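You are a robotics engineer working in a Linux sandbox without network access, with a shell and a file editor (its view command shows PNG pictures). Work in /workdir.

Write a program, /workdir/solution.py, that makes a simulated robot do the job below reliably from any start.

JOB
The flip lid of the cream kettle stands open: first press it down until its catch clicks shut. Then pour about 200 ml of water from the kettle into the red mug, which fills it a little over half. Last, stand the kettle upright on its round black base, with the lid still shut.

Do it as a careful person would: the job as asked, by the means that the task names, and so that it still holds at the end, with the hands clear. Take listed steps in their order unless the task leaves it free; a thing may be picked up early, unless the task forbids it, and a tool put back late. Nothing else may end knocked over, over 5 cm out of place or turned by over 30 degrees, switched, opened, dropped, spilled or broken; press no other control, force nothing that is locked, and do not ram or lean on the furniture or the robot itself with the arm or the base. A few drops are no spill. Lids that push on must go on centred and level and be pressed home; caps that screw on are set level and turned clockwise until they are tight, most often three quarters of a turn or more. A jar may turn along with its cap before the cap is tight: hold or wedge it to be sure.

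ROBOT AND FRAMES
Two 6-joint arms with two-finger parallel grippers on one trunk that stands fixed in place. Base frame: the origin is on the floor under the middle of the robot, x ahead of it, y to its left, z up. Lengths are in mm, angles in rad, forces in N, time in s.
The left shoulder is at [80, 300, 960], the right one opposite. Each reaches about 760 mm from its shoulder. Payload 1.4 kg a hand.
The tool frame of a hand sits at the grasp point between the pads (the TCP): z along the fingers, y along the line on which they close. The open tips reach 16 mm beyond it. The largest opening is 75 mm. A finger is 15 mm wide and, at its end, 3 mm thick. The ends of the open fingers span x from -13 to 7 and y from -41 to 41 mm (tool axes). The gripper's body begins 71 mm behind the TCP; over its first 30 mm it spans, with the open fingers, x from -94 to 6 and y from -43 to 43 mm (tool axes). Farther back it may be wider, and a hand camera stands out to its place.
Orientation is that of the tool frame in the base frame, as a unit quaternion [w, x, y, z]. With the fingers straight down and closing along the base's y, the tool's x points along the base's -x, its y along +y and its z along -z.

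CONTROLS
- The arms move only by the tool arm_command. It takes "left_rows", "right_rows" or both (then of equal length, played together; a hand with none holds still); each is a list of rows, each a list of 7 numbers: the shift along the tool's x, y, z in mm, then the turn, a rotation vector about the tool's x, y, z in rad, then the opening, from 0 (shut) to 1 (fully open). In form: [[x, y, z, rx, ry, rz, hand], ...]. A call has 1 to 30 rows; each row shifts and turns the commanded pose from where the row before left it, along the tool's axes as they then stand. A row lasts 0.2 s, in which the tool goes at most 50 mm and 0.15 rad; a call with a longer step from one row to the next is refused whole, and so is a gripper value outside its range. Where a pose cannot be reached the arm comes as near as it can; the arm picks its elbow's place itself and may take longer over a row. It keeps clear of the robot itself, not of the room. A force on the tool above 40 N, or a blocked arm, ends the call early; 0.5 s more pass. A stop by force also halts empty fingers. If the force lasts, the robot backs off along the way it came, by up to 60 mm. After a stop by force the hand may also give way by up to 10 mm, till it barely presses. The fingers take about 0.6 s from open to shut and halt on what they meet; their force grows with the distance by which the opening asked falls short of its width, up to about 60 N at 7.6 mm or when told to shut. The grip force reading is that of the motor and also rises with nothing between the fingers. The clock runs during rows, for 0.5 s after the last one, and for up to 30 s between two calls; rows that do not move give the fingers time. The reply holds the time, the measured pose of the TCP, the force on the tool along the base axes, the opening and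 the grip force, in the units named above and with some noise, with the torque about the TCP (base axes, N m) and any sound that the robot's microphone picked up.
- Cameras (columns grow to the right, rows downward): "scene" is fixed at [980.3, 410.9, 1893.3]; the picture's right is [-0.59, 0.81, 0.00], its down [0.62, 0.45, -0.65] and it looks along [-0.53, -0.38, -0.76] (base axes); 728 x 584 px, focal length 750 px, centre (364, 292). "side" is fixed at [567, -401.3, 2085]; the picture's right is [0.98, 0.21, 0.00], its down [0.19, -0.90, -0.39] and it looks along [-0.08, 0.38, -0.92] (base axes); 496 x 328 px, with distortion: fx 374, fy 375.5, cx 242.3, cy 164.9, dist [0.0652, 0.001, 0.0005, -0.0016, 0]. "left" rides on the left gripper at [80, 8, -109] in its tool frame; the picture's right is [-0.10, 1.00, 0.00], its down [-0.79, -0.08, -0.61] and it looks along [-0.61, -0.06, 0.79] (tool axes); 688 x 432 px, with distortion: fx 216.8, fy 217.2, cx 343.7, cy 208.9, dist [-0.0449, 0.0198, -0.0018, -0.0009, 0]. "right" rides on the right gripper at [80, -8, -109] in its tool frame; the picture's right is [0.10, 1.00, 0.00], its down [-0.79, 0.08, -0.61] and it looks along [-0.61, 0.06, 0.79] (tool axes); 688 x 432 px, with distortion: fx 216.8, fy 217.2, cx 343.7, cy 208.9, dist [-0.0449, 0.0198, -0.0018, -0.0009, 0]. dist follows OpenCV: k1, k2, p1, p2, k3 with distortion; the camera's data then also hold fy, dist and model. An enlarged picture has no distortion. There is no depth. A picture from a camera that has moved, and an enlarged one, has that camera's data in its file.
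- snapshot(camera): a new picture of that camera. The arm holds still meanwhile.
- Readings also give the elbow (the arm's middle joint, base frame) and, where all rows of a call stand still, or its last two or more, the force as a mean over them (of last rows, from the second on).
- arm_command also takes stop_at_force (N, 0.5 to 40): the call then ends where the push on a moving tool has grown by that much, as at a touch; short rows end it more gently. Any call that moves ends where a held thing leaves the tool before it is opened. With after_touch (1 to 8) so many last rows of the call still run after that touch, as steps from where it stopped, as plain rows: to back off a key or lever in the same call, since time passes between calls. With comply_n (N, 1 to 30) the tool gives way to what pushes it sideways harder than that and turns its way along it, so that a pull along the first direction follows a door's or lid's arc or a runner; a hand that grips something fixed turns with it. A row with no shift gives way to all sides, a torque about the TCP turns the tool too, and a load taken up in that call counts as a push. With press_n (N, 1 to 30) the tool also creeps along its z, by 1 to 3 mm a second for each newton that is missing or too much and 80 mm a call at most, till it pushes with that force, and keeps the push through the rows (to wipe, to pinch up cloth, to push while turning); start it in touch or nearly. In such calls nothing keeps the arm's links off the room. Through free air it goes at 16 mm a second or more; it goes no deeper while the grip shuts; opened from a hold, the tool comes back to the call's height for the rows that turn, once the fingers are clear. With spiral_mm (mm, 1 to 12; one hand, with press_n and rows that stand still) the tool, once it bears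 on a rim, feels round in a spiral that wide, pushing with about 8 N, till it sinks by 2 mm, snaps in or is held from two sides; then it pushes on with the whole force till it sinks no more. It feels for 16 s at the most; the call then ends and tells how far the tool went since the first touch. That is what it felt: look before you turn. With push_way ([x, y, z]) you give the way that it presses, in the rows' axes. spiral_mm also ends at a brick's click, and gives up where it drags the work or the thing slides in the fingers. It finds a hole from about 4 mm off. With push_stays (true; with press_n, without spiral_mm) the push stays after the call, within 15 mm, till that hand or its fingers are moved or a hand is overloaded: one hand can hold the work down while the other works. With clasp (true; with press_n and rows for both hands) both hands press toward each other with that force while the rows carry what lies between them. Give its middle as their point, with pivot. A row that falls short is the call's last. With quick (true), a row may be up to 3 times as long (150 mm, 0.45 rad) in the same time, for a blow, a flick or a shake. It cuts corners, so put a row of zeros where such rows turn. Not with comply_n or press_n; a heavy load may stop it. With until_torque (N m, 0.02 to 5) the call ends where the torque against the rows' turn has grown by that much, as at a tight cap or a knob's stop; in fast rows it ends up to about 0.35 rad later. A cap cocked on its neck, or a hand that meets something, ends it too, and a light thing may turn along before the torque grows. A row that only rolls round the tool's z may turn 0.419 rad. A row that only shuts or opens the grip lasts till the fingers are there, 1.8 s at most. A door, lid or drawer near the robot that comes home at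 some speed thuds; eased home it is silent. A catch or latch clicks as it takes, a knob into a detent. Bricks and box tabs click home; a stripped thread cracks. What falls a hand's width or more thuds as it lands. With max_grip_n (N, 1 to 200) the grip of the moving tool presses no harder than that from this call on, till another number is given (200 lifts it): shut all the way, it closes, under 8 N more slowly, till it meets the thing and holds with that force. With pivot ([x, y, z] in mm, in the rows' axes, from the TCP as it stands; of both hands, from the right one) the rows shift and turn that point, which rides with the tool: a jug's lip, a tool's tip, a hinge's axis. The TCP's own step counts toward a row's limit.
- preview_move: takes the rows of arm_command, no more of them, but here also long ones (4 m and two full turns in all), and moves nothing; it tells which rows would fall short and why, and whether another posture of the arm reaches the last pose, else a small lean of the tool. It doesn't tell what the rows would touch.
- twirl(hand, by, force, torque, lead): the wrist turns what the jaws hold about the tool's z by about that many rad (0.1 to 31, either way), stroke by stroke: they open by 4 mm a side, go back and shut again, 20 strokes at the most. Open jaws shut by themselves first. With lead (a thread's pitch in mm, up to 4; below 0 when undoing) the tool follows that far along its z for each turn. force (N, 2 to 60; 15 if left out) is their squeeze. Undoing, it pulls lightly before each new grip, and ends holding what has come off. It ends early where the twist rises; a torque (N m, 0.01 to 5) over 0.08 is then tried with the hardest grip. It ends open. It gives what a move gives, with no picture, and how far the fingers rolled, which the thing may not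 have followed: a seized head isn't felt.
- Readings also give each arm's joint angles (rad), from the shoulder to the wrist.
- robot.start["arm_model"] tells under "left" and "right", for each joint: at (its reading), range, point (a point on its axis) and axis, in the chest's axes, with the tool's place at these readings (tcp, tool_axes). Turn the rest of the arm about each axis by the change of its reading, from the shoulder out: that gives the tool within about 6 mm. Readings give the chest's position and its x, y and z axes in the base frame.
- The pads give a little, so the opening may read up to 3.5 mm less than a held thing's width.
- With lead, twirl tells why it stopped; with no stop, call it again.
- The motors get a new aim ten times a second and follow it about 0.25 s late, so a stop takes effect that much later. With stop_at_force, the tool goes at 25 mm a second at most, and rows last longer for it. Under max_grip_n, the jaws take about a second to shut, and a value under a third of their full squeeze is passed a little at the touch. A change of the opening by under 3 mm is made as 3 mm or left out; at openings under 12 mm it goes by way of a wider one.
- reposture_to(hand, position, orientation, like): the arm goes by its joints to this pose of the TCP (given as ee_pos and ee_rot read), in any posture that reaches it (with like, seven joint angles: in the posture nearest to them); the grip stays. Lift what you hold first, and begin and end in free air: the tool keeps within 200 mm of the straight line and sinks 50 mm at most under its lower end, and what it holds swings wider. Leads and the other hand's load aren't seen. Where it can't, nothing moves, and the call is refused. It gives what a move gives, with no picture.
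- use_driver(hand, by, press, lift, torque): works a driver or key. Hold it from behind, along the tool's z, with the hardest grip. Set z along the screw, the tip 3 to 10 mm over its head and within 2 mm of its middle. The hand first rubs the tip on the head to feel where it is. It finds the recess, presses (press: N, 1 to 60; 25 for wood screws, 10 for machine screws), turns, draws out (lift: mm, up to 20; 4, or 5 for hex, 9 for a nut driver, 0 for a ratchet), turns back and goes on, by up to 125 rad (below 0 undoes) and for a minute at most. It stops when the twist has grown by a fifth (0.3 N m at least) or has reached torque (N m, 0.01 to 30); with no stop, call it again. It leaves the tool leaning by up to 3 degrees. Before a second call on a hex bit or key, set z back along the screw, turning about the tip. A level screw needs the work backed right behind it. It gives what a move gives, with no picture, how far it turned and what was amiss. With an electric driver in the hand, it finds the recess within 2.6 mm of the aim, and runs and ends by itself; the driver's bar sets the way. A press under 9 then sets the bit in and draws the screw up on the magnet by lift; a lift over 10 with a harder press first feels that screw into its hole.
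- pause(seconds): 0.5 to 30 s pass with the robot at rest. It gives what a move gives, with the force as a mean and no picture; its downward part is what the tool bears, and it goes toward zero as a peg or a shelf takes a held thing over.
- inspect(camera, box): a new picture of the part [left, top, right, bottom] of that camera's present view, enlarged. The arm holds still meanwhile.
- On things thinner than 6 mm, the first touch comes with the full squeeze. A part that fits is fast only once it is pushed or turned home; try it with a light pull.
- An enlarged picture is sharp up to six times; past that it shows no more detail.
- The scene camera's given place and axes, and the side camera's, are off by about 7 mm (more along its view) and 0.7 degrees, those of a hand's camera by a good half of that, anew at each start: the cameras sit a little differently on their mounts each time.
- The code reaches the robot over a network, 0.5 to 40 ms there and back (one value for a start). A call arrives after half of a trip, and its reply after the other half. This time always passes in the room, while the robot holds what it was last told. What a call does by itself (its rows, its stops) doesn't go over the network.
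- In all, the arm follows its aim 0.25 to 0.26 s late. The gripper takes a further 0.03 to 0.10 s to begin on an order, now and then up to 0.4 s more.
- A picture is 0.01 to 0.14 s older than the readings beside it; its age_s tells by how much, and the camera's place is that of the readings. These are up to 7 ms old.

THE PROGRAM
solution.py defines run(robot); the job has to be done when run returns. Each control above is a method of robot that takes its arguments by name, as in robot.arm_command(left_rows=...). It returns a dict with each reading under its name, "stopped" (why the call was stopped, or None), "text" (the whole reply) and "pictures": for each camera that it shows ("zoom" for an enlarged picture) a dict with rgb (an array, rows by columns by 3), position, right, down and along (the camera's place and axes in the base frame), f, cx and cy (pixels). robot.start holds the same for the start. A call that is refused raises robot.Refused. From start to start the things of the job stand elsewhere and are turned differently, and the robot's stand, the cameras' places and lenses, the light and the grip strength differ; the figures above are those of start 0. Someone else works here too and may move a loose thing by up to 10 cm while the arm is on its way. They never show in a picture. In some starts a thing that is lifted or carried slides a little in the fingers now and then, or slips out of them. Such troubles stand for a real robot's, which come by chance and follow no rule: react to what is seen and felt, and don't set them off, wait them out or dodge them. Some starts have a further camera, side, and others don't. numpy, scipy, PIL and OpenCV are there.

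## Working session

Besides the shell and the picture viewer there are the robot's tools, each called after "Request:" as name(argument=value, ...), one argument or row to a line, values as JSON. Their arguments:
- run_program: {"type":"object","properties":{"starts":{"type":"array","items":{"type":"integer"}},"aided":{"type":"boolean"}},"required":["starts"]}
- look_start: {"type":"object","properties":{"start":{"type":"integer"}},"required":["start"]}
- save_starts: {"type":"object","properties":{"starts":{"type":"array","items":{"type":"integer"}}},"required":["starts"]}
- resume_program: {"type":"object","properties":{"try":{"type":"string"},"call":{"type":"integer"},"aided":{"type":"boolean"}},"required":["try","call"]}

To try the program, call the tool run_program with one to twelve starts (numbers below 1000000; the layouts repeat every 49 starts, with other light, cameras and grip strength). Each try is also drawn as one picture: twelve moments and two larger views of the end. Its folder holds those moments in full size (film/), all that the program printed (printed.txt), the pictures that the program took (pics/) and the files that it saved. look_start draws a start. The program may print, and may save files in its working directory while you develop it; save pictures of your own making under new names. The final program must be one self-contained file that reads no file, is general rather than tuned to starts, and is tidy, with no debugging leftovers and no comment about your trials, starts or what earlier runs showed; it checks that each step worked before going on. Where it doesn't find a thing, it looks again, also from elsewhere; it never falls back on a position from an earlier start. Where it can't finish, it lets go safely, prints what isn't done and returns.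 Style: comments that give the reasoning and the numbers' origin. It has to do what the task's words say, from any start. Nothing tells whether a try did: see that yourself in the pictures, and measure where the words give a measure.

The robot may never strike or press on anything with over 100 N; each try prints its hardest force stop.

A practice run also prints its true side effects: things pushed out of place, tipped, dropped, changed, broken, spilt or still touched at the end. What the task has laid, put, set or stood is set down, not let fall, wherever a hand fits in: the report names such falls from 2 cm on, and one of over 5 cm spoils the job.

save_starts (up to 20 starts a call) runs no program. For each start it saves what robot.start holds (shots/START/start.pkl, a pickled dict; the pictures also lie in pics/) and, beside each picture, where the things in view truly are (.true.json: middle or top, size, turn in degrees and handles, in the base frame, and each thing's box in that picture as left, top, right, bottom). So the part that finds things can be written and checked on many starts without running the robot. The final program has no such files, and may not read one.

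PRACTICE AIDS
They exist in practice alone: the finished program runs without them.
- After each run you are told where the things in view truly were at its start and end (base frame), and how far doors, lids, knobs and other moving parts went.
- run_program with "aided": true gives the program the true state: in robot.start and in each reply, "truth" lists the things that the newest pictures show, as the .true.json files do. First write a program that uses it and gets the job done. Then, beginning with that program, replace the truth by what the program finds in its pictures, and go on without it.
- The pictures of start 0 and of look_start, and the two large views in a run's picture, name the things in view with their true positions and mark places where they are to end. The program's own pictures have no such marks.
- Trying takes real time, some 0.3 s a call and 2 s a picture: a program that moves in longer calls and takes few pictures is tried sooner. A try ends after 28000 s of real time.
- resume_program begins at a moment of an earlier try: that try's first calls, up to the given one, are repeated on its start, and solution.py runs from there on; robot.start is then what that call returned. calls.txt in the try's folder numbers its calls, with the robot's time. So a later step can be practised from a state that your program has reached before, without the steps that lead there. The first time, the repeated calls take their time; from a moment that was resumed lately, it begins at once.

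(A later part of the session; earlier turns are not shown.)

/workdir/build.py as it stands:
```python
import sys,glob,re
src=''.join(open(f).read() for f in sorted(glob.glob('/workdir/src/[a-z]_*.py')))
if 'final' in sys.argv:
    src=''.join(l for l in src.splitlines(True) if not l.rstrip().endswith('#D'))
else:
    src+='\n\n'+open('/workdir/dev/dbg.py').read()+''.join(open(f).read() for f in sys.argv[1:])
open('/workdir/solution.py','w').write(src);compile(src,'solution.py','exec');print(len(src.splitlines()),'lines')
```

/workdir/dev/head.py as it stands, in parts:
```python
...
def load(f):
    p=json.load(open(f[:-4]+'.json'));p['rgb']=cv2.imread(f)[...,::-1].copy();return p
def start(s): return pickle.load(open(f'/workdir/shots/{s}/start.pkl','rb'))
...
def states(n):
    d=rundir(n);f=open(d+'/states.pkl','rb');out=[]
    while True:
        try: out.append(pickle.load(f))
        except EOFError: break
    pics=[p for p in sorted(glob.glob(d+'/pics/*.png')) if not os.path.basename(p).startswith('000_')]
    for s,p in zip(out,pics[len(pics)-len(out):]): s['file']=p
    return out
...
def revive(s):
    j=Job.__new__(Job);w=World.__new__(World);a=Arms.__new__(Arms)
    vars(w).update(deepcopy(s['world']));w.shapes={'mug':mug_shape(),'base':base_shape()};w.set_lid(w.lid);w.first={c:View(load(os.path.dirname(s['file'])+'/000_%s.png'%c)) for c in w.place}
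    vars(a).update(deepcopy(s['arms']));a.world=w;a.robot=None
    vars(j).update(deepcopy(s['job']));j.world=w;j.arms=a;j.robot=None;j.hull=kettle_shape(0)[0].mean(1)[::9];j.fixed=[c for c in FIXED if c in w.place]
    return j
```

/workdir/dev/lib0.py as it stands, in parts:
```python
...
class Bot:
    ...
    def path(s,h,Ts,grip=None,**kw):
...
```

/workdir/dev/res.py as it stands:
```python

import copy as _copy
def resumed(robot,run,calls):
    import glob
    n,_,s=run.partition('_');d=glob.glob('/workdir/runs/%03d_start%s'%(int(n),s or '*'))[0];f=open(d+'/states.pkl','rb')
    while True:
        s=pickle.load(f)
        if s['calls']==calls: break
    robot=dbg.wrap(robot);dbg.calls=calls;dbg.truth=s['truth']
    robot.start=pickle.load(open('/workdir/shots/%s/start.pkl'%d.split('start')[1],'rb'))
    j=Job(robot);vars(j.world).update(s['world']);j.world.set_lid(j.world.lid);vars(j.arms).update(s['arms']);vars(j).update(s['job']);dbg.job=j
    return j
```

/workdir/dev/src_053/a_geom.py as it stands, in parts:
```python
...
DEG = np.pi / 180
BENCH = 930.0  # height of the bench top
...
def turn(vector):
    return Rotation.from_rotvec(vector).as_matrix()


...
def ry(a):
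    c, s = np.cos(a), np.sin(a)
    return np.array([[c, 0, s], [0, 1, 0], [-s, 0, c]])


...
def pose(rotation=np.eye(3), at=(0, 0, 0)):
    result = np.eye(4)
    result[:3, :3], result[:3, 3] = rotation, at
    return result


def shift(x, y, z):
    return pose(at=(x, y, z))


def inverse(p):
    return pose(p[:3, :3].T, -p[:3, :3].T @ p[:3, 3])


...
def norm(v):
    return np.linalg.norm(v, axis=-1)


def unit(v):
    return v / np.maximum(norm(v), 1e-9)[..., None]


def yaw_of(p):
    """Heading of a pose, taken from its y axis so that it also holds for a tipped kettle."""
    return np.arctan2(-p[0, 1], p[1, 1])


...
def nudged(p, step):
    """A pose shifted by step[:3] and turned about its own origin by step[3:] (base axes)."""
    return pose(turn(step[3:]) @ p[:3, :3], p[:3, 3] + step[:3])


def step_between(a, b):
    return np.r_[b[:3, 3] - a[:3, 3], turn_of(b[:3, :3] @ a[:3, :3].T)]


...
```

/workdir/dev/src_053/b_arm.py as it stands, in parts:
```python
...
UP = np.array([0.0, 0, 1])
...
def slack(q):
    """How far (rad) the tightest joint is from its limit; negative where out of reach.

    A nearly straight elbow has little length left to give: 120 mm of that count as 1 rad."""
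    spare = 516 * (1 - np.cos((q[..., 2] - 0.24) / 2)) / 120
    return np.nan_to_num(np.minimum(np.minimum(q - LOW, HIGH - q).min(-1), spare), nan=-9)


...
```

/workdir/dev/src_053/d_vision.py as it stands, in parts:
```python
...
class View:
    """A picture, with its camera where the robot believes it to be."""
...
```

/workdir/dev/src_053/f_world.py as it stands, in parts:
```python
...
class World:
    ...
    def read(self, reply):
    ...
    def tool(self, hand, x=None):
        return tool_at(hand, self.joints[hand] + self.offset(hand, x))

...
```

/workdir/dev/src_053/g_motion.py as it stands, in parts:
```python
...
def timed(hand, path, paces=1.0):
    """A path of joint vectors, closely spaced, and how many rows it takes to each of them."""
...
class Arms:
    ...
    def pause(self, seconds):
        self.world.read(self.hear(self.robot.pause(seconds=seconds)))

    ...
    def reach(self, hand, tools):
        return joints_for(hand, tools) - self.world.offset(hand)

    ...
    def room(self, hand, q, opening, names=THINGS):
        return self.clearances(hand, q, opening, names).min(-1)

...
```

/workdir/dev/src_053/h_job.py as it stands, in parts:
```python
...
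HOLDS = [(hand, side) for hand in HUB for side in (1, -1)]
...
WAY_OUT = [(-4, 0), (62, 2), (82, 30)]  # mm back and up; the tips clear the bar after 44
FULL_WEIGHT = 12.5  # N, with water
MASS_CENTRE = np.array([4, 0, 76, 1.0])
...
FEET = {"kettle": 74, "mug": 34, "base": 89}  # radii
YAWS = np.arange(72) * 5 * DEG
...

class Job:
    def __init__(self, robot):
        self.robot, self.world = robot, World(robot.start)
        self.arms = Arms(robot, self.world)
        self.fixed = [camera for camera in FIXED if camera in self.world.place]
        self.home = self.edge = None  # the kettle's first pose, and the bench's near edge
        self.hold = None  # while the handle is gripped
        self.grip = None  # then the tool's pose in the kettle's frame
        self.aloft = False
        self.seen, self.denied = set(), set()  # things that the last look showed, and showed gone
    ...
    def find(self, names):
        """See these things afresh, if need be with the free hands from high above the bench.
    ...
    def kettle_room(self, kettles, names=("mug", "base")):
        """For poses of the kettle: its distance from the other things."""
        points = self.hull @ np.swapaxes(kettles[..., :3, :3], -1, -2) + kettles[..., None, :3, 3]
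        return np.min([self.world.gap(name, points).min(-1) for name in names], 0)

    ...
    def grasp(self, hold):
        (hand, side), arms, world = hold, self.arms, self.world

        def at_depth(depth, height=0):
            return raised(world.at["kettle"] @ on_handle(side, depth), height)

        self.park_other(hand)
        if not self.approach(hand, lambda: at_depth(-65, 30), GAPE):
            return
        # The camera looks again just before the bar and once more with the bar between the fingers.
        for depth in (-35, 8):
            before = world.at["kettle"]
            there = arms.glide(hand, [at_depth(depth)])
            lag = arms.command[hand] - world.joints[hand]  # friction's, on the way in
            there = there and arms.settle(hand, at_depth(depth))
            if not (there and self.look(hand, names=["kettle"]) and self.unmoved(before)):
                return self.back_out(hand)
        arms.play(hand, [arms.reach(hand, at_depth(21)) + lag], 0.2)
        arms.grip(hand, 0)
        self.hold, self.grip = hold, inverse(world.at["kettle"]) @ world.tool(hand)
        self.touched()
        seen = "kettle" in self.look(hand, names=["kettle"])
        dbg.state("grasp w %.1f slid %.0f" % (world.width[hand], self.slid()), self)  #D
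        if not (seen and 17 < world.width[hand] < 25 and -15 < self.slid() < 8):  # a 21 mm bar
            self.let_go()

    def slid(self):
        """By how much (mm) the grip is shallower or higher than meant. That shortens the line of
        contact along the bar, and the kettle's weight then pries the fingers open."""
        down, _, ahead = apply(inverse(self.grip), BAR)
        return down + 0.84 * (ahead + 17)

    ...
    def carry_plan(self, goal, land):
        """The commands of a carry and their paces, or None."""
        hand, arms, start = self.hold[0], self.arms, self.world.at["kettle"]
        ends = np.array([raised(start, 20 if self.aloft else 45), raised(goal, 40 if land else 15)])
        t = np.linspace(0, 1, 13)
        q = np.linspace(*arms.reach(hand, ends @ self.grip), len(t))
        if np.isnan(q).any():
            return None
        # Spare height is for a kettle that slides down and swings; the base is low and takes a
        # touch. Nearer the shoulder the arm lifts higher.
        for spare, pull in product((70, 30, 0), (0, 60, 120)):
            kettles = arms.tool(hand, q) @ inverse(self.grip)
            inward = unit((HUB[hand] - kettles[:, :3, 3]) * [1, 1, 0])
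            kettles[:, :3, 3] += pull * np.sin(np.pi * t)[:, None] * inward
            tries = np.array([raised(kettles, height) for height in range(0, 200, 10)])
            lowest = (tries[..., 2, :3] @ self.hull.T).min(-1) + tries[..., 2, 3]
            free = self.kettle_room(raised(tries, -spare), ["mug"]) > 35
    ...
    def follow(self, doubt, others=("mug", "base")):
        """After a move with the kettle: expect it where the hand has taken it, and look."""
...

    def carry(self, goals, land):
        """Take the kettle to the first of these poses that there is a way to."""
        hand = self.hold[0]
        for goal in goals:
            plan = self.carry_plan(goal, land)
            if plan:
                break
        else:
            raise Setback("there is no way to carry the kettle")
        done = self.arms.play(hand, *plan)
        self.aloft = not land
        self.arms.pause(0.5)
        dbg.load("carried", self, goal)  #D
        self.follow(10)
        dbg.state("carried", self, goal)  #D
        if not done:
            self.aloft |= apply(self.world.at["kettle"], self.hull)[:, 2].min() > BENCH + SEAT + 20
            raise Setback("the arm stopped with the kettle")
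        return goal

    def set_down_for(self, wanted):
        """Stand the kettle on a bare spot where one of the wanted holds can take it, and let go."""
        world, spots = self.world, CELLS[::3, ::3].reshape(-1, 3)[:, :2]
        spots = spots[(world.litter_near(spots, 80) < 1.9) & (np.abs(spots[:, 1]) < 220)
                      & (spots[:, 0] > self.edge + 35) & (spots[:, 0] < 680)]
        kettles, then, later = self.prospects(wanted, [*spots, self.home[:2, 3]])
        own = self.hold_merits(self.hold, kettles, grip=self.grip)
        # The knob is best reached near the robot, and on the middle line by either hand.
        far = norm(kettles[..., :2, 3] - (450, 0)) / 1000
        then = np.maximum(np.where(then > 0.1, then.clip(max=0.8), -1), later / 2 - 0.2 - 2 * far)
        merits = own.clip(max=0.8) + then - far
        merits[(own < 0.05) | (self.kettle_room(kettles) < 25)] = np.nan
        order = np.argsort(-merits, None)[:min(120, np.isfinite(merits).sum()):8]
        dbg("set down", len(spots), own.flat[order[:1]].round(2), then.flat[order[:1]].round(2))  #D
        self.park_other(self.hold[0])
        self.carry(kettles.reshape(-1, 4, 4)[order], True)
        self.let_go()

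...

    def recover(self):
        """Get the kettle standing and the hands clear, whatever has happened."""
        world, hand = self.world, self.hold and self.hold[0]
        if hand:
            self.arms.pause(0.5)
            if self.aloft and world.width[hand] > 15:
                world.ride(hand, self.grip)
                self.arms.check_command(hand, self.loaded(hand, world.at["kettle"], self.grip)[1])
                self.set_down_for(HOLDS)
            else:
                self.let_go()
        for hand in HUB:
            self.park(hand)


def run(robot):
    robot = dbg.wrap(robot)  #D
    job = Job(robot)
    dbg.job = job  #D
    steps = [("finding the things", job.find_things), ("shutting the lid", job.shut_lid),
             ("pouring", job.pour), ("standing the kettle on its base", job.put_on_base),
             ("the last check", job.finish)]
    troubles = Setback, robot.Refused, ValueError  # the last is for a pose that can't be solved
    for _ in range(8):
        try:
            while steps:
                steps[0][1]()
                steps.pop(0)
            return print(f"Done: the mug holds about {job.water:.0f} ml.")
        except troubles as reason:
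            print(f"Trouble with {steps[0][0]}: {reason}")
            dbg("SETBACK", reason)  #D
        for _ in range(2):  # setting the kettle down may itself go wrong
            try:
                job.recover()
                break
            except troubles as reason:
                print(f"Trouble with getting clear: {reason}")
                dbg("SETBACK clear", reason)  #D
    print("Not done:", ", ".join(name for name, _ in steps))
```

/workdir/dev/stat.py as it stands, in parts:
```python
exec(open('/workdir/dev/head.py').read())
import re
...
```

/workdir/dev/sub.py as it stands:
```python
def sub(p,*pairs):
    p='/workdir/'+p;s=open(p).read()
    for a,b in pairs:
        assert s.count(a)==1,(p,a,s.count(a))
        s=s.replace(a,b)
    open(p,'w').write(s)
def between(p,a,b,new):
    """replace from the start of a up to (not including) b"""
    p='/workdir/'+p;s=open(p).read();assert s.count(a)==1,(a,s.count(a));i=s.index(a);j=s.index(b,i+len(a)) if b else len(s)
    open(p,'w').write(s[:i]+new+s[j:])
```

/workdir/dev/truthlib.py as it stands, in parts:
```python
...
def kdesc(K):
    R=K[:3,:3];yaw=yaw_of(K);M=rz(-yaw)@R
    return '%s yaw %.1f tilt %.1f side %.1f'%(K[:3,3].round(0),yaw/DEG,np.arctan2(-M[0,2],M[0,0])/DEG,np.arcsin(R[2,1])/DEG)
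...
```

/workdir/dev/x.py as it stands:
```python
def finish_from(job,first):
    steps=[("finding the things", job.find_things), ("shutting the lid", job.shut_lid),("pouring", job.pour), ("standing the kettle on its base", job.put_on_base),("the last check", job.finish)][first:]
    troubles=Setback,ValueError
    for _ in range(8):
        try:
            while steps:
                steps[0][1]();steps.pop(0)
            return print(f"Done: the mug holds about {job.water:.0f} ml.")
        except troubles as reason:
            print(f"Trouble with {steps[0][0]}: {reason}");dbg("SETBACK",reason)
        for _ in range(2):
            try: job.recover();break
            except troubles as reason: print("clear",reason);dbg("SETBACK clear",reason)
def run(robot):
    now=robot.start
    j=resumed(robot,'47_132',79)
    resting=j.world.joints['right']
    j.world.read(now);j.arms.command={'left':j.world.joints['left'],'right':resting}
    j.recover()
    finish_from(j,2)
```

```bash
cd /workdir && cat > dev/e.py <<'EOF'
exec(open('/workdir/dev/sub.py').read())
sub('src/h_job.py',('''class Job:
''','''def rocked(kettles, tilt):
    """Standing kettles tipped toward the spout, on the edge of their foot."""
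    return kettles @ pose(ry(-tilt), (-FEET["kettle"], 0, 0)) @ shift(FEET["kettle"], 0, 0)


class Job:
'''),
('''    def carry(self, goals, land):
        """Take the kettle to the first of these poses that there is a way to."""
        hand = self.hold[0]
        for goal in goals:
            plan = self.carry_plan(goal, land)
''','''    def carry(self, goals, land, tilt=0.0):
        """Take the kettle to the first of these poses that there is a way to. With a tilt, it
        lands on the edge of its foot and is then rocked upright."""
        hand = self.hold[0]
        for goal in goals:
            plan = self.carry_plan(rocked(goal, tilt), land)
'''),
('''        self.aloft = not land
        self.arms.pause(0.5)
''','''        self.aloft = not land
        if done and tilt:
            arc = [rocked(goal, angle) @ self.grip for angle in np.linspace(tilt, 0, 9)[1:]]
            done = self.arms.play(hand, self.arms.reach(hand, np.array(arc)), 0.4)
        self.arms.pause(0.5)
'''),
('''    def set_down_for(self, wanted):
''','''    def set_down_for(self, wanted, tilt=0.0):
'''),
('''        merits[(own < 0.05) | (self.kettle_room(kettles) < 25)] = np.nan
''','''        merits[own < 0.05] = np.nan
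        for angle in {0, tilt / 2, tilt}:
            left = np.isfinite(merits)
            poses = rocked(kettles[left], angle)
            ease = slack(self.arms.reach(self.hold[0], poses @ self.grip))
            merits[left] += np.where((ease > 0.04) & (self.kettle_room(poses) > 25), 0, np.nan)
'''),
('''        self.carry(kettles.reshape(-1, 4, 4)[order], True)
''','''        self.carry(kettles.reshape(-1, 4, 4)[order], True, tilt)
'''),
('''    def recover(self):
''','''    def recover(self, first):
'''),
('''                self.set_down_for(HOLDS)
            else:
''','''                # Fingertips alone can't hold the kettle upright. At 60 degrees it hangs plumb
                # under them, so it keeps its tilt till the bench bears it, if there is room.
                tilt = np.arccos(world.at["kettle"][2, 2].clip(0.5, 1))
                self.set_down_for(HOLDS, tilt if first and self.slid() > TIPS else 0.0)
            else:
'''),
('''        for _ in range(2):  # setting the kettle down may itself go wrong
            try:
                job.recover()
''','''        for first in (True, False, False):  # setting the kettle down may itself go wrong
            try:
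                job.recover(first)
'''),
('''FULL_WEIGHT = 12.5''','''TIPS = 45  # mm of sliding, after which only the narrow ends of the fingers hold the bar
FULL_WEIGHT = 12.5'''))
EOF
python dev/e.py; cat > dev/p1.py <<'EOF'
exec(open('/workdir/dev/head.py').read())
for n,c in (('54_165',64),('43_99',59),('42_76',92),('54_168',86),('47_131',74),('35_36',85)):
  try:
    S=states(n);Z={s['camera']:s for s in S if c-3<=s['calls']<=c};s=[s for s in S if s['calls']<=c][-1]
    j=revive(s);w=j.world;j.pours=0
    views={k:View(load(z['file'])) for k,z in Z.items()}
    j.snapshot=lambda k:views[k]
    try: j.follow(0)
    except Setback as e: print(n,j.hold,e,'slid %.0f'%j.slid(),kdesc(w.at['kettle']),'mug',w.at['mug'][:2,3].round(),'base',w.at['base'][:2,3].round())
    j.arms.pause=lambda s:0;j.park_other=lambda h:0;TIPS=-99
    def play(hand,path,paces=1.0,opening=None):
        fine,rows=timed(hand,[j.arms.command[hand],*path],paces);K=j.arms.tool(hand,np.array(path))@inverse(j.grip)
        print('  rows %.0f'%rows[-1],'tilts',(np.arccos(K[:,2,2].clip(max=1))/DEG).round().astype(int),'z',(K[:,2,3]-BENCH).round().astype(int),kdesc(K[-1]));j.arms.command[hand]=path[-1];return True
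    j.arms.play=play;j.follow=lambda *a:0;j.let_go=lambda:0
    t=time.time()
    try: j.recover(True)
    except Setback as e: print('  ',e)
    print('  t %.1f'%(time.time()-t))
  except Exception as e: print(n,'ERR',repr(e))
EOF
python dev/p1.py 2>&1 | grep -v "^doubt\|^searched" | cut -c1-260
```

```text
54_165 ('right', -1) the kettle has slid in the fingers slid 68 [ 195.  -58. 1072.] yaw 178.0 tilt 65.4 side -14.9 mug [ 413. -234.] base [534. 218.]
set down 83 [0.97] [0.8]
  rows 25 tilts [59 58 57 55 54 53 52 52 51 51 50 50 50 50 50 60] z [197 204 211 218 225 231 237 241 245 248 249 248 247 233 205  64] [480. -31. 994.] yaw 145.0 tilt 60.0 side -0.0
  rows 17 tilts [53 45 38 30 23 15  8  0] z [59 52 45 37 28 19 10  0] [450. -10. 930.] yaw 145.0 tilt 0.0 side 0.0
  rows 0 tilts [25 24 24] z [210 211 211] [ 314.  191. 1141.] yaw 117.7 tilt 11.5 side 21.5
RESYNC right [-61.7 -32.1 -27.7  81.1  99.3  64.1]
  rows 13 tilts [48 28 26] z [140 174 206] [ 308. -408. 1136.] yaw 118.7 tilt 12.4 side 23.3
  t 0.6
43_99 ('right', 1) the kettle has slid in the fingers slid 66 [ 312. -498. 1056.] yaw -172.4 tilt 61.8 side 7.3 mug [ 514. -337.] base [544. 145.]
set down 40 [0.97] [0.8]
  rows 30 tilts [54 55 55 55 55 54 53 52 51 49 48 47 46 46 46 60] z [183 204 223 234 234 244 263 283 277 261 245 228 210 195 168  64] [563. -73. 994.] yaw -105.0 tilt 60.0 side -0.0
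  rows 18 tilts [52 45 37 30 23 15  7  0] z [59 52 45 37 28 19 10  0] [ 554. -109.  930.] yaw -105.0 tilt 0.0 side 0.0
  rows 0 tilts [24 24 24] z [216 216 216] [ 295.  421. 1146.] yaw -109.0 tilt 6.0 side -23.4
RESYNC right [-11.2  -7.4 -40.2  68.5 -57.7 -48. ]
  rows 13 tilts [42 23 22] z [140 197 234] [ 302. -169. 1164.] yaw -108.3 tilt 1.8 side -22.4
  t 0.3
42_76 ERR FileNotFoundError(2, 'No such file or directory')
54_168 ('right', -1) the kettle has slid in the fingers slid 31 [ 300. -151. 1076.] yaw 150.3 tilt 62.1 side -5.6 mug [ 461. -321.] base [566. 213.]
set down 58 [1.] [0.8]
  rows 29 tilts [53 53 53 54 55 57 59 61 64 67 69 72 74 74 74 60] z [202 217 233 250 257 265 273 279 285 288 289 278 255 240 212  64] [483. -47. 994.] yaw 95.0 tilt 60.0 side -0.0
  rows 18 tilts [52 45 37 30 23 15  7  0] z [59 52 45 37 28 19 10  0] [480. -10. 930.] yaw 95.0 tilt 0.0 side -0.0
  rows 4 tilts [13 13 13] z [260 261 261] [ 295.  422. 1191.] yaw 156.7 tilt -2.2 side 12.4
RESYNC right [-68.6 -59.3  25.7  41.7 129.5  53.3]
  rows 14 tilts [32 10 11] z [261 263 261] [ 289. -426. 1191.] yaw 98.9 tilt 0.0 side 11.4
  t 0.5
47_131 ('right', -1) the kettle has slid in the fingers slid 11 [ 282. -129. 1076.] yaw 162.4 tilt 64.0 side -7.6 mug [ 457. -275.] base [508. 192.]
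set down 56 [0.82] [0.8]
  rows 30 tilts [52 52 52 52 53 54 55 57 59 61 63 65 66 66 66 60] z [215 230 246 262 278 285 291 296 300 302 302 301 298 235 207  64] [493. -45. 994.] yaw 110.0 tilt 60.0 side 0.0
  rows 18 tilts [52 45 37 30 22 15  7  0] z [59 52 45 37 28 19 10  0] [480. -10. 930.] yaw 110.0 tilt 0.0 side -0.0
  rows 0 tilts [18 18 18] z [266 267 267] [ 290.  416. 1197.] yaw 160.4 tilt 2.3 side 17.5
RESYNC right [-62.4 -54.9   9.5  64.  118.8  61.2]
  rows 17 tilts [29 23 21] z [286 294 272] [ 286. -437. 1202.] yaw 104.9 tilt -1.4 side 20.6
  t 0.4
35_36 ERR KeyError('side')
```

```bash
cd /workdir && sed -n 85,93p src/a_geom.py && cat > dev/e.py <<'EOF'
exec(open('/workdir/dev/sub.py').read())
between('src/h_job.py','def rocked(','class Job:','''def rocked(kettles, lean):
    """Standing kettles tipped on the edge of their foot, by a level turn in their own frame."""
    edge = np.cross(lean, UP) * FEET["kettle"] / max(norm(lean), 1e-9)
    return kettles @ pose(turn(lean), edge) @ shift(*-edge)


''')
sub('src/h_job.py',
('''    def carry(self, goals, land, tilt=0.0):
        """Take the kettle to the first of these poses that there is a way to. With a tilt, it
''','''    def carry(self, goals, land, lean=0 * UP):
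        """Take the kettle to the first of these poses that there is a way to. With a lean, it
'''),
('rocked(goal, tilt), land)','rocked(goal, lean), land)'),
('''        if done and tilt:
            arc = [rocked(goal, angle) @ self.grip for angle in np.linspace(tilt, 0, 9)[1:]]
''','''        if done and lean.any():
            arc = [rocked(goal, part) @ self.grip for part in np.linspace(lean, 0, 9)[1:]]
'''),
('def set_down_for(self, wanted, tilt=0.0):','def set_down_for(self, wanted, lean=0 * UP):'),
('''        merits[own < 0.05] = np.nan
        for angle in {0, tilt / 2, tilt}:
            left = np.isfinite(merits)
            poses = rocked(kettles[left], angle)
''','''        merits[own < 0.05] = np.nan
        if lean.any():  # a loose grip is turned no more than need be
            merits += 2 * np.cos(YAWS - yaw_of(world.at["kettle"]))
        for part in np.linspace(0, lean, 3 if lean.any() else 1):
            left = np.isfinite(merits)
            poses = rocked(kettles[left], part)
'''),
('[order], True, tilt)','[order], True, lean)'),
('''        if np.isnan(q).any():
            return None
''','''        if ends[:, 2, 2].max() < 0.7:  # tilted at both ends: a straight way keeps the tilt
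            straight = [nudged(ends[0], part * step_between(*ends)) for part in t]
            q = arms.reach(hand, np.array(straight) @ self.grip)
        if np.isnan(q).any():
            return None
'''),
('''                # under them, so it keeps its tilt till the bench bears it, if there is room.
                tilt = np.arccos(world.at["kettle"][2, 2].clip(0.5, 1))
                self.set_down_for(HOLDS, tilt if first and self.slid() > TIPS else 0.0)
''','''                # under them, so it keeps its lean till the bench bears it, if there is room.
                up = world.at["kettle"][2, :3]
                lean = unit(np.cross(up, UP)) * np.arccos(up[2].clip(0.45, 1))
                self.set_down_for(HOLDS, lean if first and self.slid() > TIPS else 0 * UP)
'''))
s=open('dev/p1.py').read()
s=s.replace("j.arms.play=play;","j.arms.play=play;j.park=lambda h:0;print('  w',w.width);_l=j.loaded\n    def ld(hand,K,g):\n        if K.ndim==3 and len(K)==15: ld.K=K\n        return _l(hand,K,g)\n    j.loaded=ld;").replace("    print('  t %.1f'","    K=ld.K;print('  true tilts',(np.arccos(K[:,2,2])/DEG).round().astype(int),'z',(K[:,2,3]-BENCH).round().astype(int),'fingers up',(np.arcsin((K@j.grip)[:,2,2])/DEG).round().astype(int))\n    print('  t %.1f'").replace(",('42_76',92)","").replace(",('35_36',85)","")
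open('dev/p1.py','w').write(s)
EOF
python dev/e.py; python dev/p1.py 2>&1 | grep -v "^doubt\|^searched" | cut -c1-260
```

```text
def nudged(p, step):
    """A pose shifted by step[:3] and turned about its own origin by step[3:] (base axes)."""
    return pose(turn(step[3:]) @ p[:3, :3], p[:3, 3] + step[:3])


def step_between(a, b):
    return np.r_[b[:3, 3] - a[:3, 3], turn_of(b[:3, :3] @ a[:3, :3].T)]


54_165 ('right', -1) the kettle has slid in the fingers slid 68 [ 195.  -58. 1072.] yaw 178.0 tilt 65.4 side -14.9 mug [ 413. -234.] base [534. 218.]
  w {'left': 75.0, 'right': 22.6}
set down 83 [0.83] [0.8]
  rows 24 tilts [59 58 57 57 56 55 54 53 53 52 51 51 50 50 50 63] z [197 196 195 194 193 193 193 193 193 193 194 195 195 181 153  66] [519. -21. 996.] yaw 171.2 tilt 62.3 side -14.5
  rows 19 tilts [55 47 40 32 24 16  8  0] z [61 55 47 39 30 20 10  0] [480. -10. 930.] yaw -180.0 tilt 0.0 side 0.0
  true tilts [66 66 66 66 65 65 65 65 64 64 64 64 63 63 63] z [162 158 153 148 143 139 134 129 125 120 115 111 106  91  62] fingers up [-4 -4 -4 -4 -4 -3 -3 -3 -3 -3 -3 -3 -3 -3 -3]
  t 0.6
43_99 ('right', 1) the kettle has slid in the fingers slid 66 [ 312. -498. 1056.] yaw -172.4 tilt 61.8 side 7.3 mug [ 514. -337.] base [544. 145.]
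  w {'left': 75.1, 'right': 22.7}
set down 40 [0.86] [0.8]
  rows 30 tilts [54 55 56 56 57 57 56 56 55 54 53 52 51 51 51 62] z [183 183 199 217 233 241 239 220 199 179 166 169 172 158 131  65] [528. -65. 995.] yaw -120.6 tilt 61.8 side 7.3
  rows 19 tilts [54 47 39 31 23 16  8  0] z [60 54 46 38 29 20 10  0] [ 510. -100.  930.] yaw -125.0 tilt 0.0 side 0.0
  true tilts [62 62 62 62 62 62 62 62 62 62 62 62 62 62 62] z [146 149 167 186 203 209 206 182 157 132 112 109 105  90  61] fingers up [-4 -4 -4 -4 -4 -4 -4 -4 -4 -4 -4 -4 -4 -4 -4]
  t 0.3
54_168 ('right', -1) the kettle has slid in the fingers slid 31 [ 300. -151. 1076.] yaw 150.3 tilt 62.1 side -5.6 mug [ 461. -321.] base [566. 213.]
  w {'left': 75.0, 'right': 21.4}
set down 58 [1.] [0.8]
  rows 22 tilts [53 52 52 52 51 51 51 51 51 51 52 52 52 52 52 62] z [202 212 213 204 204 205 206 206 207 207 207 207 208 193 164  66] [512. -33. 996.] yaw 146.6 tilt 62.1 side -5.6
  rows 19 tilts [54 47 39 31 23 16  8  0] z [60 54 46 38 29 20 10  0] [480. -10. 930.] yaw 150.0 tilt -0.0 side -0.0
  true tilts [62 62 62 62 62 62 62 62 62 62 62 62 62 62 62] z [166 171 166 151 146 141 136 131 126 121 116 111 106  91  62] fingers up [-4 -4 -4 -4 -4 -4 -4 -4 -4 -4 -4 -4 -4 -4 -4]
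  t 0.4
47_131 ('right', -1) the kettle has slid in the fingers slid 11 [ 282. -129. 1076.] yaw 162.4 tilt 64.0 side -7.6 mug [ 457. -275.] base [508. 192.]
  w {'left': 74.9, 'right': 20.5}
set down 56 [0.92] [0.8]
  rows 24 tilts [52 52 51 51 51 50 50 50 49 49 49 49 49 49 49 63] z [215 224 234 224 234 234 233 214 214 204 204 204 204 189 161  66] [516. -59. 996.] yaw 155.4 tilt 63.0 side -7.5
  rows 19 tilts [55 47 40 32 24 16  8  0] z [61 55 47 39 30 20 10  0] [480. -40. 930.] yaw 160.0 tilt 0.0 side 0.0
  true tilts [64 64 64 64 64 64 64 64 64 64 63 63 63 63 63] z [176 181 186 171 176 171 166 141 136 121 116 111 106  91  62] fingers up [-5 -5 -5 -5 -5 -5 -5 -5 -5 -4 -4 -4 -4 -4 -4]
  t 0.4
```

```bash
cd /workdir && ls shots/99/start.pkl; python - <<'EOF'
s=open('dev/x.py').read()
s=s[:s.index('def run(robot)')].replace("for _ in range(2):\n            try: job.recover();break","for f in (True,False,False):\n            try: job.recover(f);break")
s+='''def run(robot):
    global TIPS
    TIPS=-99
    n,c={80:('54_165',64),99:('54_168',86)}.get(int(robot.start['clock']+0.5),('43_99',59))
    print(n,robot.start['clock'])
    j=resumed(robot,n,c)
    try: j.follow(0)
    except Setback as e: print(e)
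    for f in (True,False,False):
        try: j.recover(f);break
        except Setback as e: print('clear',e)
    j.find(['kettle']);print(kdesc(j.world.at['kettle']))
'''
open('dev/x.py','w').write(s)
EOF
grep -m1 "slid 66" runs/043_start99/dbg.txt | cut -c1-30; sed -n 65p runs/054_start165/calls.txt; sed -n 87p runs/054_start168/calls.txt; python build.py dev/res.py dev/x.py
```

```text
60 92s slid 66 [ 312. -498. 10
65 79.9 s snapshot
87 98.9 s snapshot
1952 linesls: cannot access 'shots/99/start.pkl': No such file or directory
```

Request:
resume_program(
  try="054_start165",
  call=65,
)

```text
start 165: the program crashed; ended at 260 s after 66 calls; force stops 0; side effects: kettle tipped; spilled 385 ml or g; kettle was dropped, not set down; something was spilt; picture: runs/056_start165/film.png
truly, at the start (base frame, mm): kettle lid middle [464.0, -69.0, 1186.0], turned to 81.8 degrees (shut 0.0, open 82.0); kettle middle [486.0, -68.0, 1028.0], turned -177.0 degrees; mug middle [416.0, -252.0, 977.0], turned -89.0 degrees; kettle base middle [539.0, 217.0, 941.0], turned 135.0 degrees; kettle switch middle [457.0, 28.0, 952.0], turned to 0.0 degrees (shut 0.0, open 14.0); battery pack middle [542.0, 594.0, 966.0], turned 138.0 degrees; cordless drill pack right latch middle [575.0, 571.0, 1000.0], turned to -0.0 degrees (shut 0.0, open 8.0); assembly bench third drawer middle [556.0, 200.0, 762.0], slid to 0.0 (shut 0.0, open 379.0); bench sponge middle [650.0, -450.0, 945.0]; assembly bench fourth drawer middle [556.0, -400.0, 762.0], slid to 0.0 (shut 0.0, open 379.0)
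truly, at the end (base frame, mm): kettle lid middle [679.0, 128.0, 990.0], turned to -0.0 degrees (shut 0.0, open 82.0); kettle middle [577.0, 117.0, 1014.0], turned 107.0 degrees; mug middle [416.0, -252.0, 977.0], turned -89.0 degrees; kettle base middle [538.0, 222.0, 941.0], turned 135.0 degrees; kettle switch middle [471.0, 148.0, 949.0], turned to 7.7 degrees (shut 0.0, open 14.0)
truly, parts that move: kettle lid turns from 0 (shut) to 82 (open) degrees: 81.8 at the start, -0 to 81.8 on the way, -0 at the end; kettle switch turns from 0 (shut) to 14 (open) degrees: 0 at the start, 0 to 7.7 on the way, 7.7 at the end; cordless drill pack right latch turns from 0 (shut) to 8 (open) degrees: -0 at the start, -0 to -0 on the way, -0 at the end; assembly bench third drawer slides from 0 (shut) to 379 (open) mm: 0 at the start, 0 to 0 on the way, 0 at the end; assembly bench fourth drawer slides from 0 (shut) to 379 (open) mm: 0 at the start, 0 to 0 on the way, 0 at the end; drilling jig clamp turns from 0 (shut) to 90 (open) degrees: -0 at the start, -0 to -0 on the way, -0 at the end
54_165 79.9
the kettle has slid in the fingers
clear the kettle has slipped out of the fingers
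Traceback (most recent call last):
  File "solution.py", line 1952, in run
    j.find(['kettle']);print(kdesc(j.world.at['kettle']))
    ~~~~~~^^^^^^^^^^^^
  File "solution.py", line 1156, in find
    raise Setback("can't see the " + " or the ".join(missing))
<run_path>.Setback: can't see the kettle
```

```bash
cd /workdir && ls && wc -l src/*.py && cat runs/056_start165/dbg.txt | tail -60
```

```text
brief.sh
build.py
dev
mont.py
pics
runs
shots
show.py
solution.py
src
start0
summ.py
t.py
v
   99 src/a_geom.py
  117 src/b_arm.py
   95 src/c_shapes.py
  236 src/d_vision.py
   33 src/e_room.py
  283 src/f_world.py
  152 src/g_motion.py
  856 src/h_job.py
 1871 total
93 143s refit False
93 143s searched scene base False 
94 143s   miss side kettle [342.     0.14   7.35]
94 143s refit False
94 143s searched side kettle False 
96 152s   miss scene kettle [328.     0.19   5.68]
96 152s refit False
96 152s searched scene kettle False 
97 152s   miss side kettle [341.     0.13   7.31]
97 152s refit False
97 152s searched side kettle False 
99 161s   miss left kettle [258.     0.34   7.14]
99 161s refit False
99 161s searched left kettle False 
102 170s   miss scene kettle [329.     0.17   6.07]
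102 170s refit False
102 170s searched scene kettle False 
103 170s   miss side kettle [341.     0.14   7.28]
103 170s refit False
103 170s searched side kettle False 
105 180s   miss right kettle [167.     0.35  16.37]
105 180s refit False
105 180s searched right kettle False 
108 188s   miss scene kettle [328.     0.17   6.18]
108 188s refit False
108 188s searched scene kettle False 
109 188s   miss side kettle [339.     0.13   7.85]
109 188s refit False
109 188s searched side kettle False 
111 197s   miss left kettle [185.     0.46  16.41]
111 197s refit False
111 197s searched left kettle False 
114 205s   miss scene kettle [330.     0.17   5.97]
114 205s refit False
114 205s searched scene kettle False 
115 205s   miss side kettle [338.     0.13   7.88]
115 205s refit False
115 205s searched side kettle False 
117 214s   miss right kettle [251.     0.35  13.54]
117 214s refit False
117 214s searched right kettle False 
120 223s   miss scene kettle [329.     0.18   6.7 ]
120 223s refit False
120 223s searched scene kettle False 
121 223s   miss side kettle [343.     0.14   7.42]
121 223s refit False
121 223s searched side kettle False 
123 233s   miss left kettle [190.     0.41   3.73]
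123 233s refit False
123 233s searched left kettle False 
126 243s   miss scene kettle [332.     0.17   6.26]
126 243s refit False
126 243s searched scene kettle False 
127 243s   miss side kettle [326.     0.11   4.45]
127 243s refit False
127 243s searched side kettle False 
129 252s   miss right kettle [295.     0.36  16.42]
129 252s refit False
129 252s searched right kettle False 
130 260s still missing ['kettle'] {'base', 'kettle'}
```

```bash
cd /workdir && diff -u dev/src_053/ src/ | head -300; cat dev/x.py; cat dev/res.py; ls runs/056_start165 runs/056_start165/pics | head -80
```

```text
diff -u dev/src_053/h_job.py src/h_job.py
--- dev/src_053/h_job.py	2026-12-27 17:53:25.527490294 +0000
+++ src/h_job.py	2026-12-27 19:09:38.175982215 +0000
@@ -8,6 +8,7 @@
 HOLDS = [(hand, side) for hand in HUB for side in (1, -1)]
 GAPE = 0.7  # 52 mm: the inner finger just passes between bar and body
 WAY_OUT = [(-4, 0), (62, 2), (82, 30)]  # mm back and up; the tips clear the bar after 44
+TIPS = 45  # mm of sliding, after which only the narrow ends of the fingers hold the bar
 FULL_WEIGHT = 12.5  # N, with water
 MASS_CENTRE = np.array([4, 0, 76, 1.0])
 WANTED, ENOUGH = 200.0, 186.0  # ml; topping up adds 15 ml at the least
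@@ -33,6 +34,12 @@
     return pose(rz(yaw) @ ry(-tilt), mug[:3, 3] + rz(yaw) @ [6, 0, height]) @ shift(*-LIP)
 
 
+def rocked(kettles, lean):
+    """Standing kettles tipped on the edge of their foot, by a level turn in their own frame."""
+    edge = np.cross(lean, UP) * FEET["kettle"] / max(norm(lean), 1e-9)
+    return kettles @ pose(turn(lean), edge) @ shift(*-edge)
+
+
 class Job:
     def __init__(self, robot):
         self.robot, self.world = robot, World(robot.start)
@@ -454,6 +461,9 @@
         ends = np.array([raised(start, 20 if self.aloft else 45), raised(goal, 40 if land else 15)])
         t = np.linspace(0, 1, 13)
         q = np.linspace(*arms.reach(hand, ends @ self.grip), len(t))
+        if ends[:, 2, 2].max() < 0.7:  # tilted at both ends: a straight way keeps the tilt
+            straight = [nudged(ends[0], part * step_between(*ends)) for part in t]
+            q = arms.reach(hand, np.array(straight) @ self.grip)
         if np.isnan(q).any():
             return None
         # Spare height is for a kettle that slides down and swings; the base is low and takes a
@@ -518,17 +528,21 @@
             seen |= self.study(camera, view, others, seen)
         self.study(hand, own, others, others)
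 
-    def carry(self, goals, land):
-        """Take the kettle to the first of these poses that there is a way to."""
+    def carry(self, goals, land, lean=0 * UP):
+        """Take the kettle to the first of these poses that there is a way to. With a lean, it
+        lands on the edge of its foot and is then rocked upright."""
         hand = self.hold[0]
         for goal in goals:
-            plan = self.carry_plan(goal, land)
+            plan = self.carry_plan(rocked(goal, lean), land)
             if plan:
                 break
         else:
             raise Setback("there is no way to carry the kettle")
         done = self.arms.play(hand, *plan)
         self.aloft = not land
+        if done and lean.any():
+            arc = [rocked(goal, part) @ self.grip for part in np.linspace(lean, 0, 9)[1:]]
+            done = self.arms.play(hand, self.arms.reach(hand, np.array(arc)), 0.4)
         self.arms.pause(0.5)
         dbg.load("carried", self, goal)  #D
         self.follow(10)
@@ -538,7 +552,7 @@
             raise Setback("the arm stopped with the kettle")
         return goal
 
-    def set_down_for(self, wanted):
+    def set_down_for(self, wanted, lean=0 * UP):
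         """Stand the kettle on a bare spot where one of the wanted holds can take it, and let go."""
         world, spots = self.world, CELLS[::3, ::3].reshape(-1, 3)[:, :2]
         spots = spots[(world.litter_near(spots, 80) < 1.9) & (np.abs(spots[:, 1]) < 220)
@@ -549,11 +563,18 @@
         far = norm(kettles[..., :2, 3] - (450, 0)) / 1000
         then = np.maximum(np.where(then > 0.1, then.clip(max=0.8), -1), later / 2 - 0.2 - 2 * far)
         merits = own.clip(max=0.8) + then - far
-        merits[(own < 0.05) | (self.kettle_room(kettles) < 25)] = np.nan
+        merits[own < 0.05] = np.nan
+        if lean.any():  # a loose grip is turned no more than need be
+            merits += 2 * np.cos(YAWS - yaw_of(world.at["kettle"]))
+        for part in np.linspace(0, lean, 3 if lean.any() else 1):
+            left = np.isfinite(merits)
+            poses = rocked(kettles[left], part)
+            ease = slack(self.arms.reach(self.hold[0], poses @ self.grip))
+            merits[left] += np.where((ease > 0.04) & (self.kettle_room(poses) > 25), 0, np.nan)
         order = np.argsort(-merits, None)[:min(120, np.isfinite(merits).sum()):8]
         dbg("set down", len(spots), own.flat[order[:1]].round(2), then.flat[order[:1]].round(2))  #D
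         self.park_other(self.hold[0])
-        self.carry(kettles.reshape(-1, 4, 4)[order], True)
+        self.carry(kettles.reshape(-1, 4, 4)[order], True, lean)
         self.let_go()
 
     # ------------------------------------------------------------ pouring
@@ -789,7 +810,7 @@
             self.shut_lid()
             self.put_on_base()
 
-    def recover(self):
+    def recover(self, first):
         """Get the kettle standing and the hands clear, whatever has happened."""
         world, hand = self.world, self.hold and self.hold[0]
         if hand:
@@ -797,7 +818,11 @@
             if self.aloft and world.width[hand] > 15:
                 world.ride(hand, self.grip)
                 self.arms.check_command(hand, self.loaded(hand, world.at["kettle"], self.grip)[1])
-                self.set_down_for(HOLDS)
+                # Fingertips alone can't hold the kettle upright. At 60 degrees it hangs plumb
+                # under them, so it keeps its lean till the bench bears it, if there is room.
+                up = world.at["kettle"][2, :3]
+                lean = unit(np.cross(up, UP)) * np.arccos(up[2].clip(0.45, 1))
+                self.set_down_for(HOLDS, lean if first and self.slid() > TIPS else 0 * UP)
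             else:
                 self.let_go()
         for hand in HUB:
@@ -821,9 +846,9 @@
         except troubles as reason:
             print(f"Trouble with {steps[0][0]}: {reason}")
             dbg("SETBACK", reason)  #D
-        for _ in range(2):  # setting the kettle down may itself go wrong
+        for first in (True, False, False):  # setting the kettle down may itself go wrong
             try:
-                job.recover()
+                job.recover(first)
                 break
             except troubles as reason:
                 print(f"Trouble with getting clear: {reason}")
def finish_from(job,first):
    steps=[("finding the things", job.find_things), ("shutting the lid", job.shut_lid),("pouring", job.pour), ("standing the kettle on its base", job.put_on_base),("the last check", job.finish)][first:]
    troubles=Setback,ValueError
    for _ in range(8):
        try:
            while steps:
                steps[0][1]();steps.pop(0)
            return print(f"Done: the mug holds about {job.water:.0f} ml.")
        except troubles as reason:
            print(f"Trouble with {steps[0][0]}: {reason}");dbg("SETBACK",reason)
        for f in (True,False,False):
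            try: job.recover(f);break
            except troubles as reason: print("clear",reason);dbg("SETBACK clear",reason)
def run(robot):
    global TIPS
    TIPS=-99
    n,c={80:('54_165',64),99:('54_168',86)}.get(int(robot.start['clock']+0.5),('43_99',59))
    print(n,robot.start['clock'])
    j=resumed(robot,n,c)
    try: j.follow(0)
    except Setback as e: print(e)
    for f in (True,False,False):
        try: j.recover(f);break
        except Setback as e: print('clear',e)
    j.find(['kettle']);print(kdesc(j.world.at['kettle']))

import copy as _copy
def resumed(robot,run,calls):
    import glob
    n,_,s=run.partition('_');d=glob.glob('/workdir/runs/%03d_start%s'%(int(n),s or '*'))[0];f=open(d+'/states.pkl','rb')
    while True:
        s=pickle.load(f)
        if s['calls']==calls: break
    robot=dbg.wrap(robot);dbg.calls=calls;dbg.truth=s['truth']
    robot.start=pickle.load(open('/workdir/shots/%s/start.pkl'%d.split('start')[1],'rb'))
    j=Job(robot);vars(j.world).update(s['world']);j.world.set_lid(j.world.lid);vars(j.arms).update(s['arms']);vars(j).update(s['job']);dbg.job=j
    return j
runs/056_start165:
calls.txt
dbg.txt
film
film.png
log.pkl
pics
printed.txt
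solution.py
states.pkl

runs/056_start165/pics:
076_side.json
076_side.png
078_right.json
078_right.png
079_scene.json
079_scene.png
080_side.json
080_side.png
090_scene.json
090_scene.png
091_side.json
091_side.png
094_right.json
094_right.png
096_scene.json
096_scene.png
097_side.json
097_side.png
100_right.json
100_right.png
102_scene.json
102_scene.png
103_side.json
103_side.png
106_right.json
106_right.png
111_scene.json
111_scene.png
112_side.json
112_side.png
115_scene.json
115_scene.png
116_side.json
116_side.png
119_left.json
119_left.png
123_scene.json
123_scene.png
124_side.json
124_side.png
127_right.json
127_right.png
130_scene.json
130_scene.png
131_side.json
131_side.png
133_left.json
133_left.png
137_scene.json
137_scene.png
138_side.json
138_side.png
140_right.json
140_right.png
144_scene.json
144_scene.png
145_side.json
145_side.png
147_left.json
147_left.png
151_scene.json
151_scene.png
152_side.json
152_side.png
154_right.json
154_right.png
```

```bash
cd /workdir && head -50 runs/056_start165/dbg.txt; sed -n 60,95p runs/056_start165/calls.txt | cut -c1-220; cat runs/056_start165/printed.txt | head
```

```text
68 81s doubt False [False, False]
68 81s searched right kettle True
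68 81s slid 55 [ 196. -101. 1063.] yaw -166.4 tilt 62.4 side -7.7 grip [  6.1  31.3  45.4 -37.6   4.1 -27. ]
69 95s set down 83 [0.84] [0.8]
70 99s STOP right stopped in row 11 (right hand): the held thing left the tool; the commanded pose is now the measured one stopped in row 11 (right hand): the held thing left the tool; the commanded pose is now the measured one [ -1.6 -17.1  -1.5  -2.2   5.1   3.9]
71 100s    dq [ 0.   0.   0.  -0.1  0.   0. ] model [ 0.   4.2  4.2 15.9  4.7 -1.6] q [ 13.   1.  87. -17.  45.  63.]
76 104s   miss scene kettle [321.     0.17  10.72]
76 104s refit False
76 104s searched scene kettle False 
76 104s   miss scene base [120.     0.35   2.21]
76 104s refit False
76 104s searched scene base False 
77 104s   miss side kettle [321.     0.14   6.5 ]
77 104s refit False
77 104s searched side kettle False 
79 112s   miss right kettle [230.     0.38  27.05]
79 112s refit False
79 112s searched right kettle False 
79 112s fingers clear by 50
81 116s   miss scene kettle [318.     0.17   7.3 ]
81 116s refit False
81 116s searched scene kettle False 
81 116s   miss scene base [120.     0.35   2.18]
81 116s refit False
81 116s searched scene base False 
82 116s   miss side kettle [339.     0.13   9.85]
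82 116s refit False
82 116s searched side kettle False 
84 123s   miss right kettle [235.     0.32   3.23]
84 123s refit False
84 123s searched right kettle False 
84 123s fingers clear by 84
86 127s   miss scene kettle [330.     0.18   5.7 ]
86 127s refit False
86 127s searched scene kettle False 
86 127s   miss scene base [120.     0.34   2.12]
86 127s refit False
86 127s searched scene base False 
87 127s   miss side kettle [338.     0.14   7.81]
87 127s refit False
87 127s searched side kettle False 
89 135s   miss right kettle [249.     0.33   7.73]
89 135s refit False
89 135s searched right kettle False 
89 135s fingers clear by 122
90 139s let go [ 443.   27. 1154.] yaw 175.8 tilt 44.6 side -24.1
93 143s   miss scene kettle [333.     0.16   6.05]
93 143s refit False
93 143s searched scene kettle False 
93 143s   miss scene base [120.     0.35   2.  ]
60 77.7 s arm_command
61 78.8 s pause
62 79.8 s pause
63 79.8 s snapshot
64 79.8 s snapshot
65 79.9 s snapshot
66 81.0 s pause
67 81.0 s snapshot
68 81.0 s snapshot
69 81.1 s snapshot
70 94.7 s pause
71 98.6 s arm_command
72 99.6 s pause
73 100.6 s pause
74 101.4 s arm_command
75 102.5 s arm_command
76 103.6 s arm_command
77 103.6 s snapshot
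78 107.5 s snapshot
79 111.8 s pause
80 111.8 s snapshot
81 115.5 s arm_command
82 115.5 s snapshot
83 119.2 s snapshot
84 123.2 s pause
85 123.3 s snapshot
86 126.8 s arm_command
87 126.9 s snapshot
88 131.0 s snapshot
89 135.2 s pause
90 135.2 s snapshot
91 138.8 s arm_command
92 139.5 s arm_command
93 142.8 s arm_command
94 142.8 s snapshot
95 147.0 s snapshot
54_165 79.9
the kettle has slid in the fingers
clear the kettle has slipped out of the fingers
Traceback (most recent call last):
  File "solution.py", line 1952, in run
    j.find(['kettle']);print(kdesc(j.world.at['kettle']))
```

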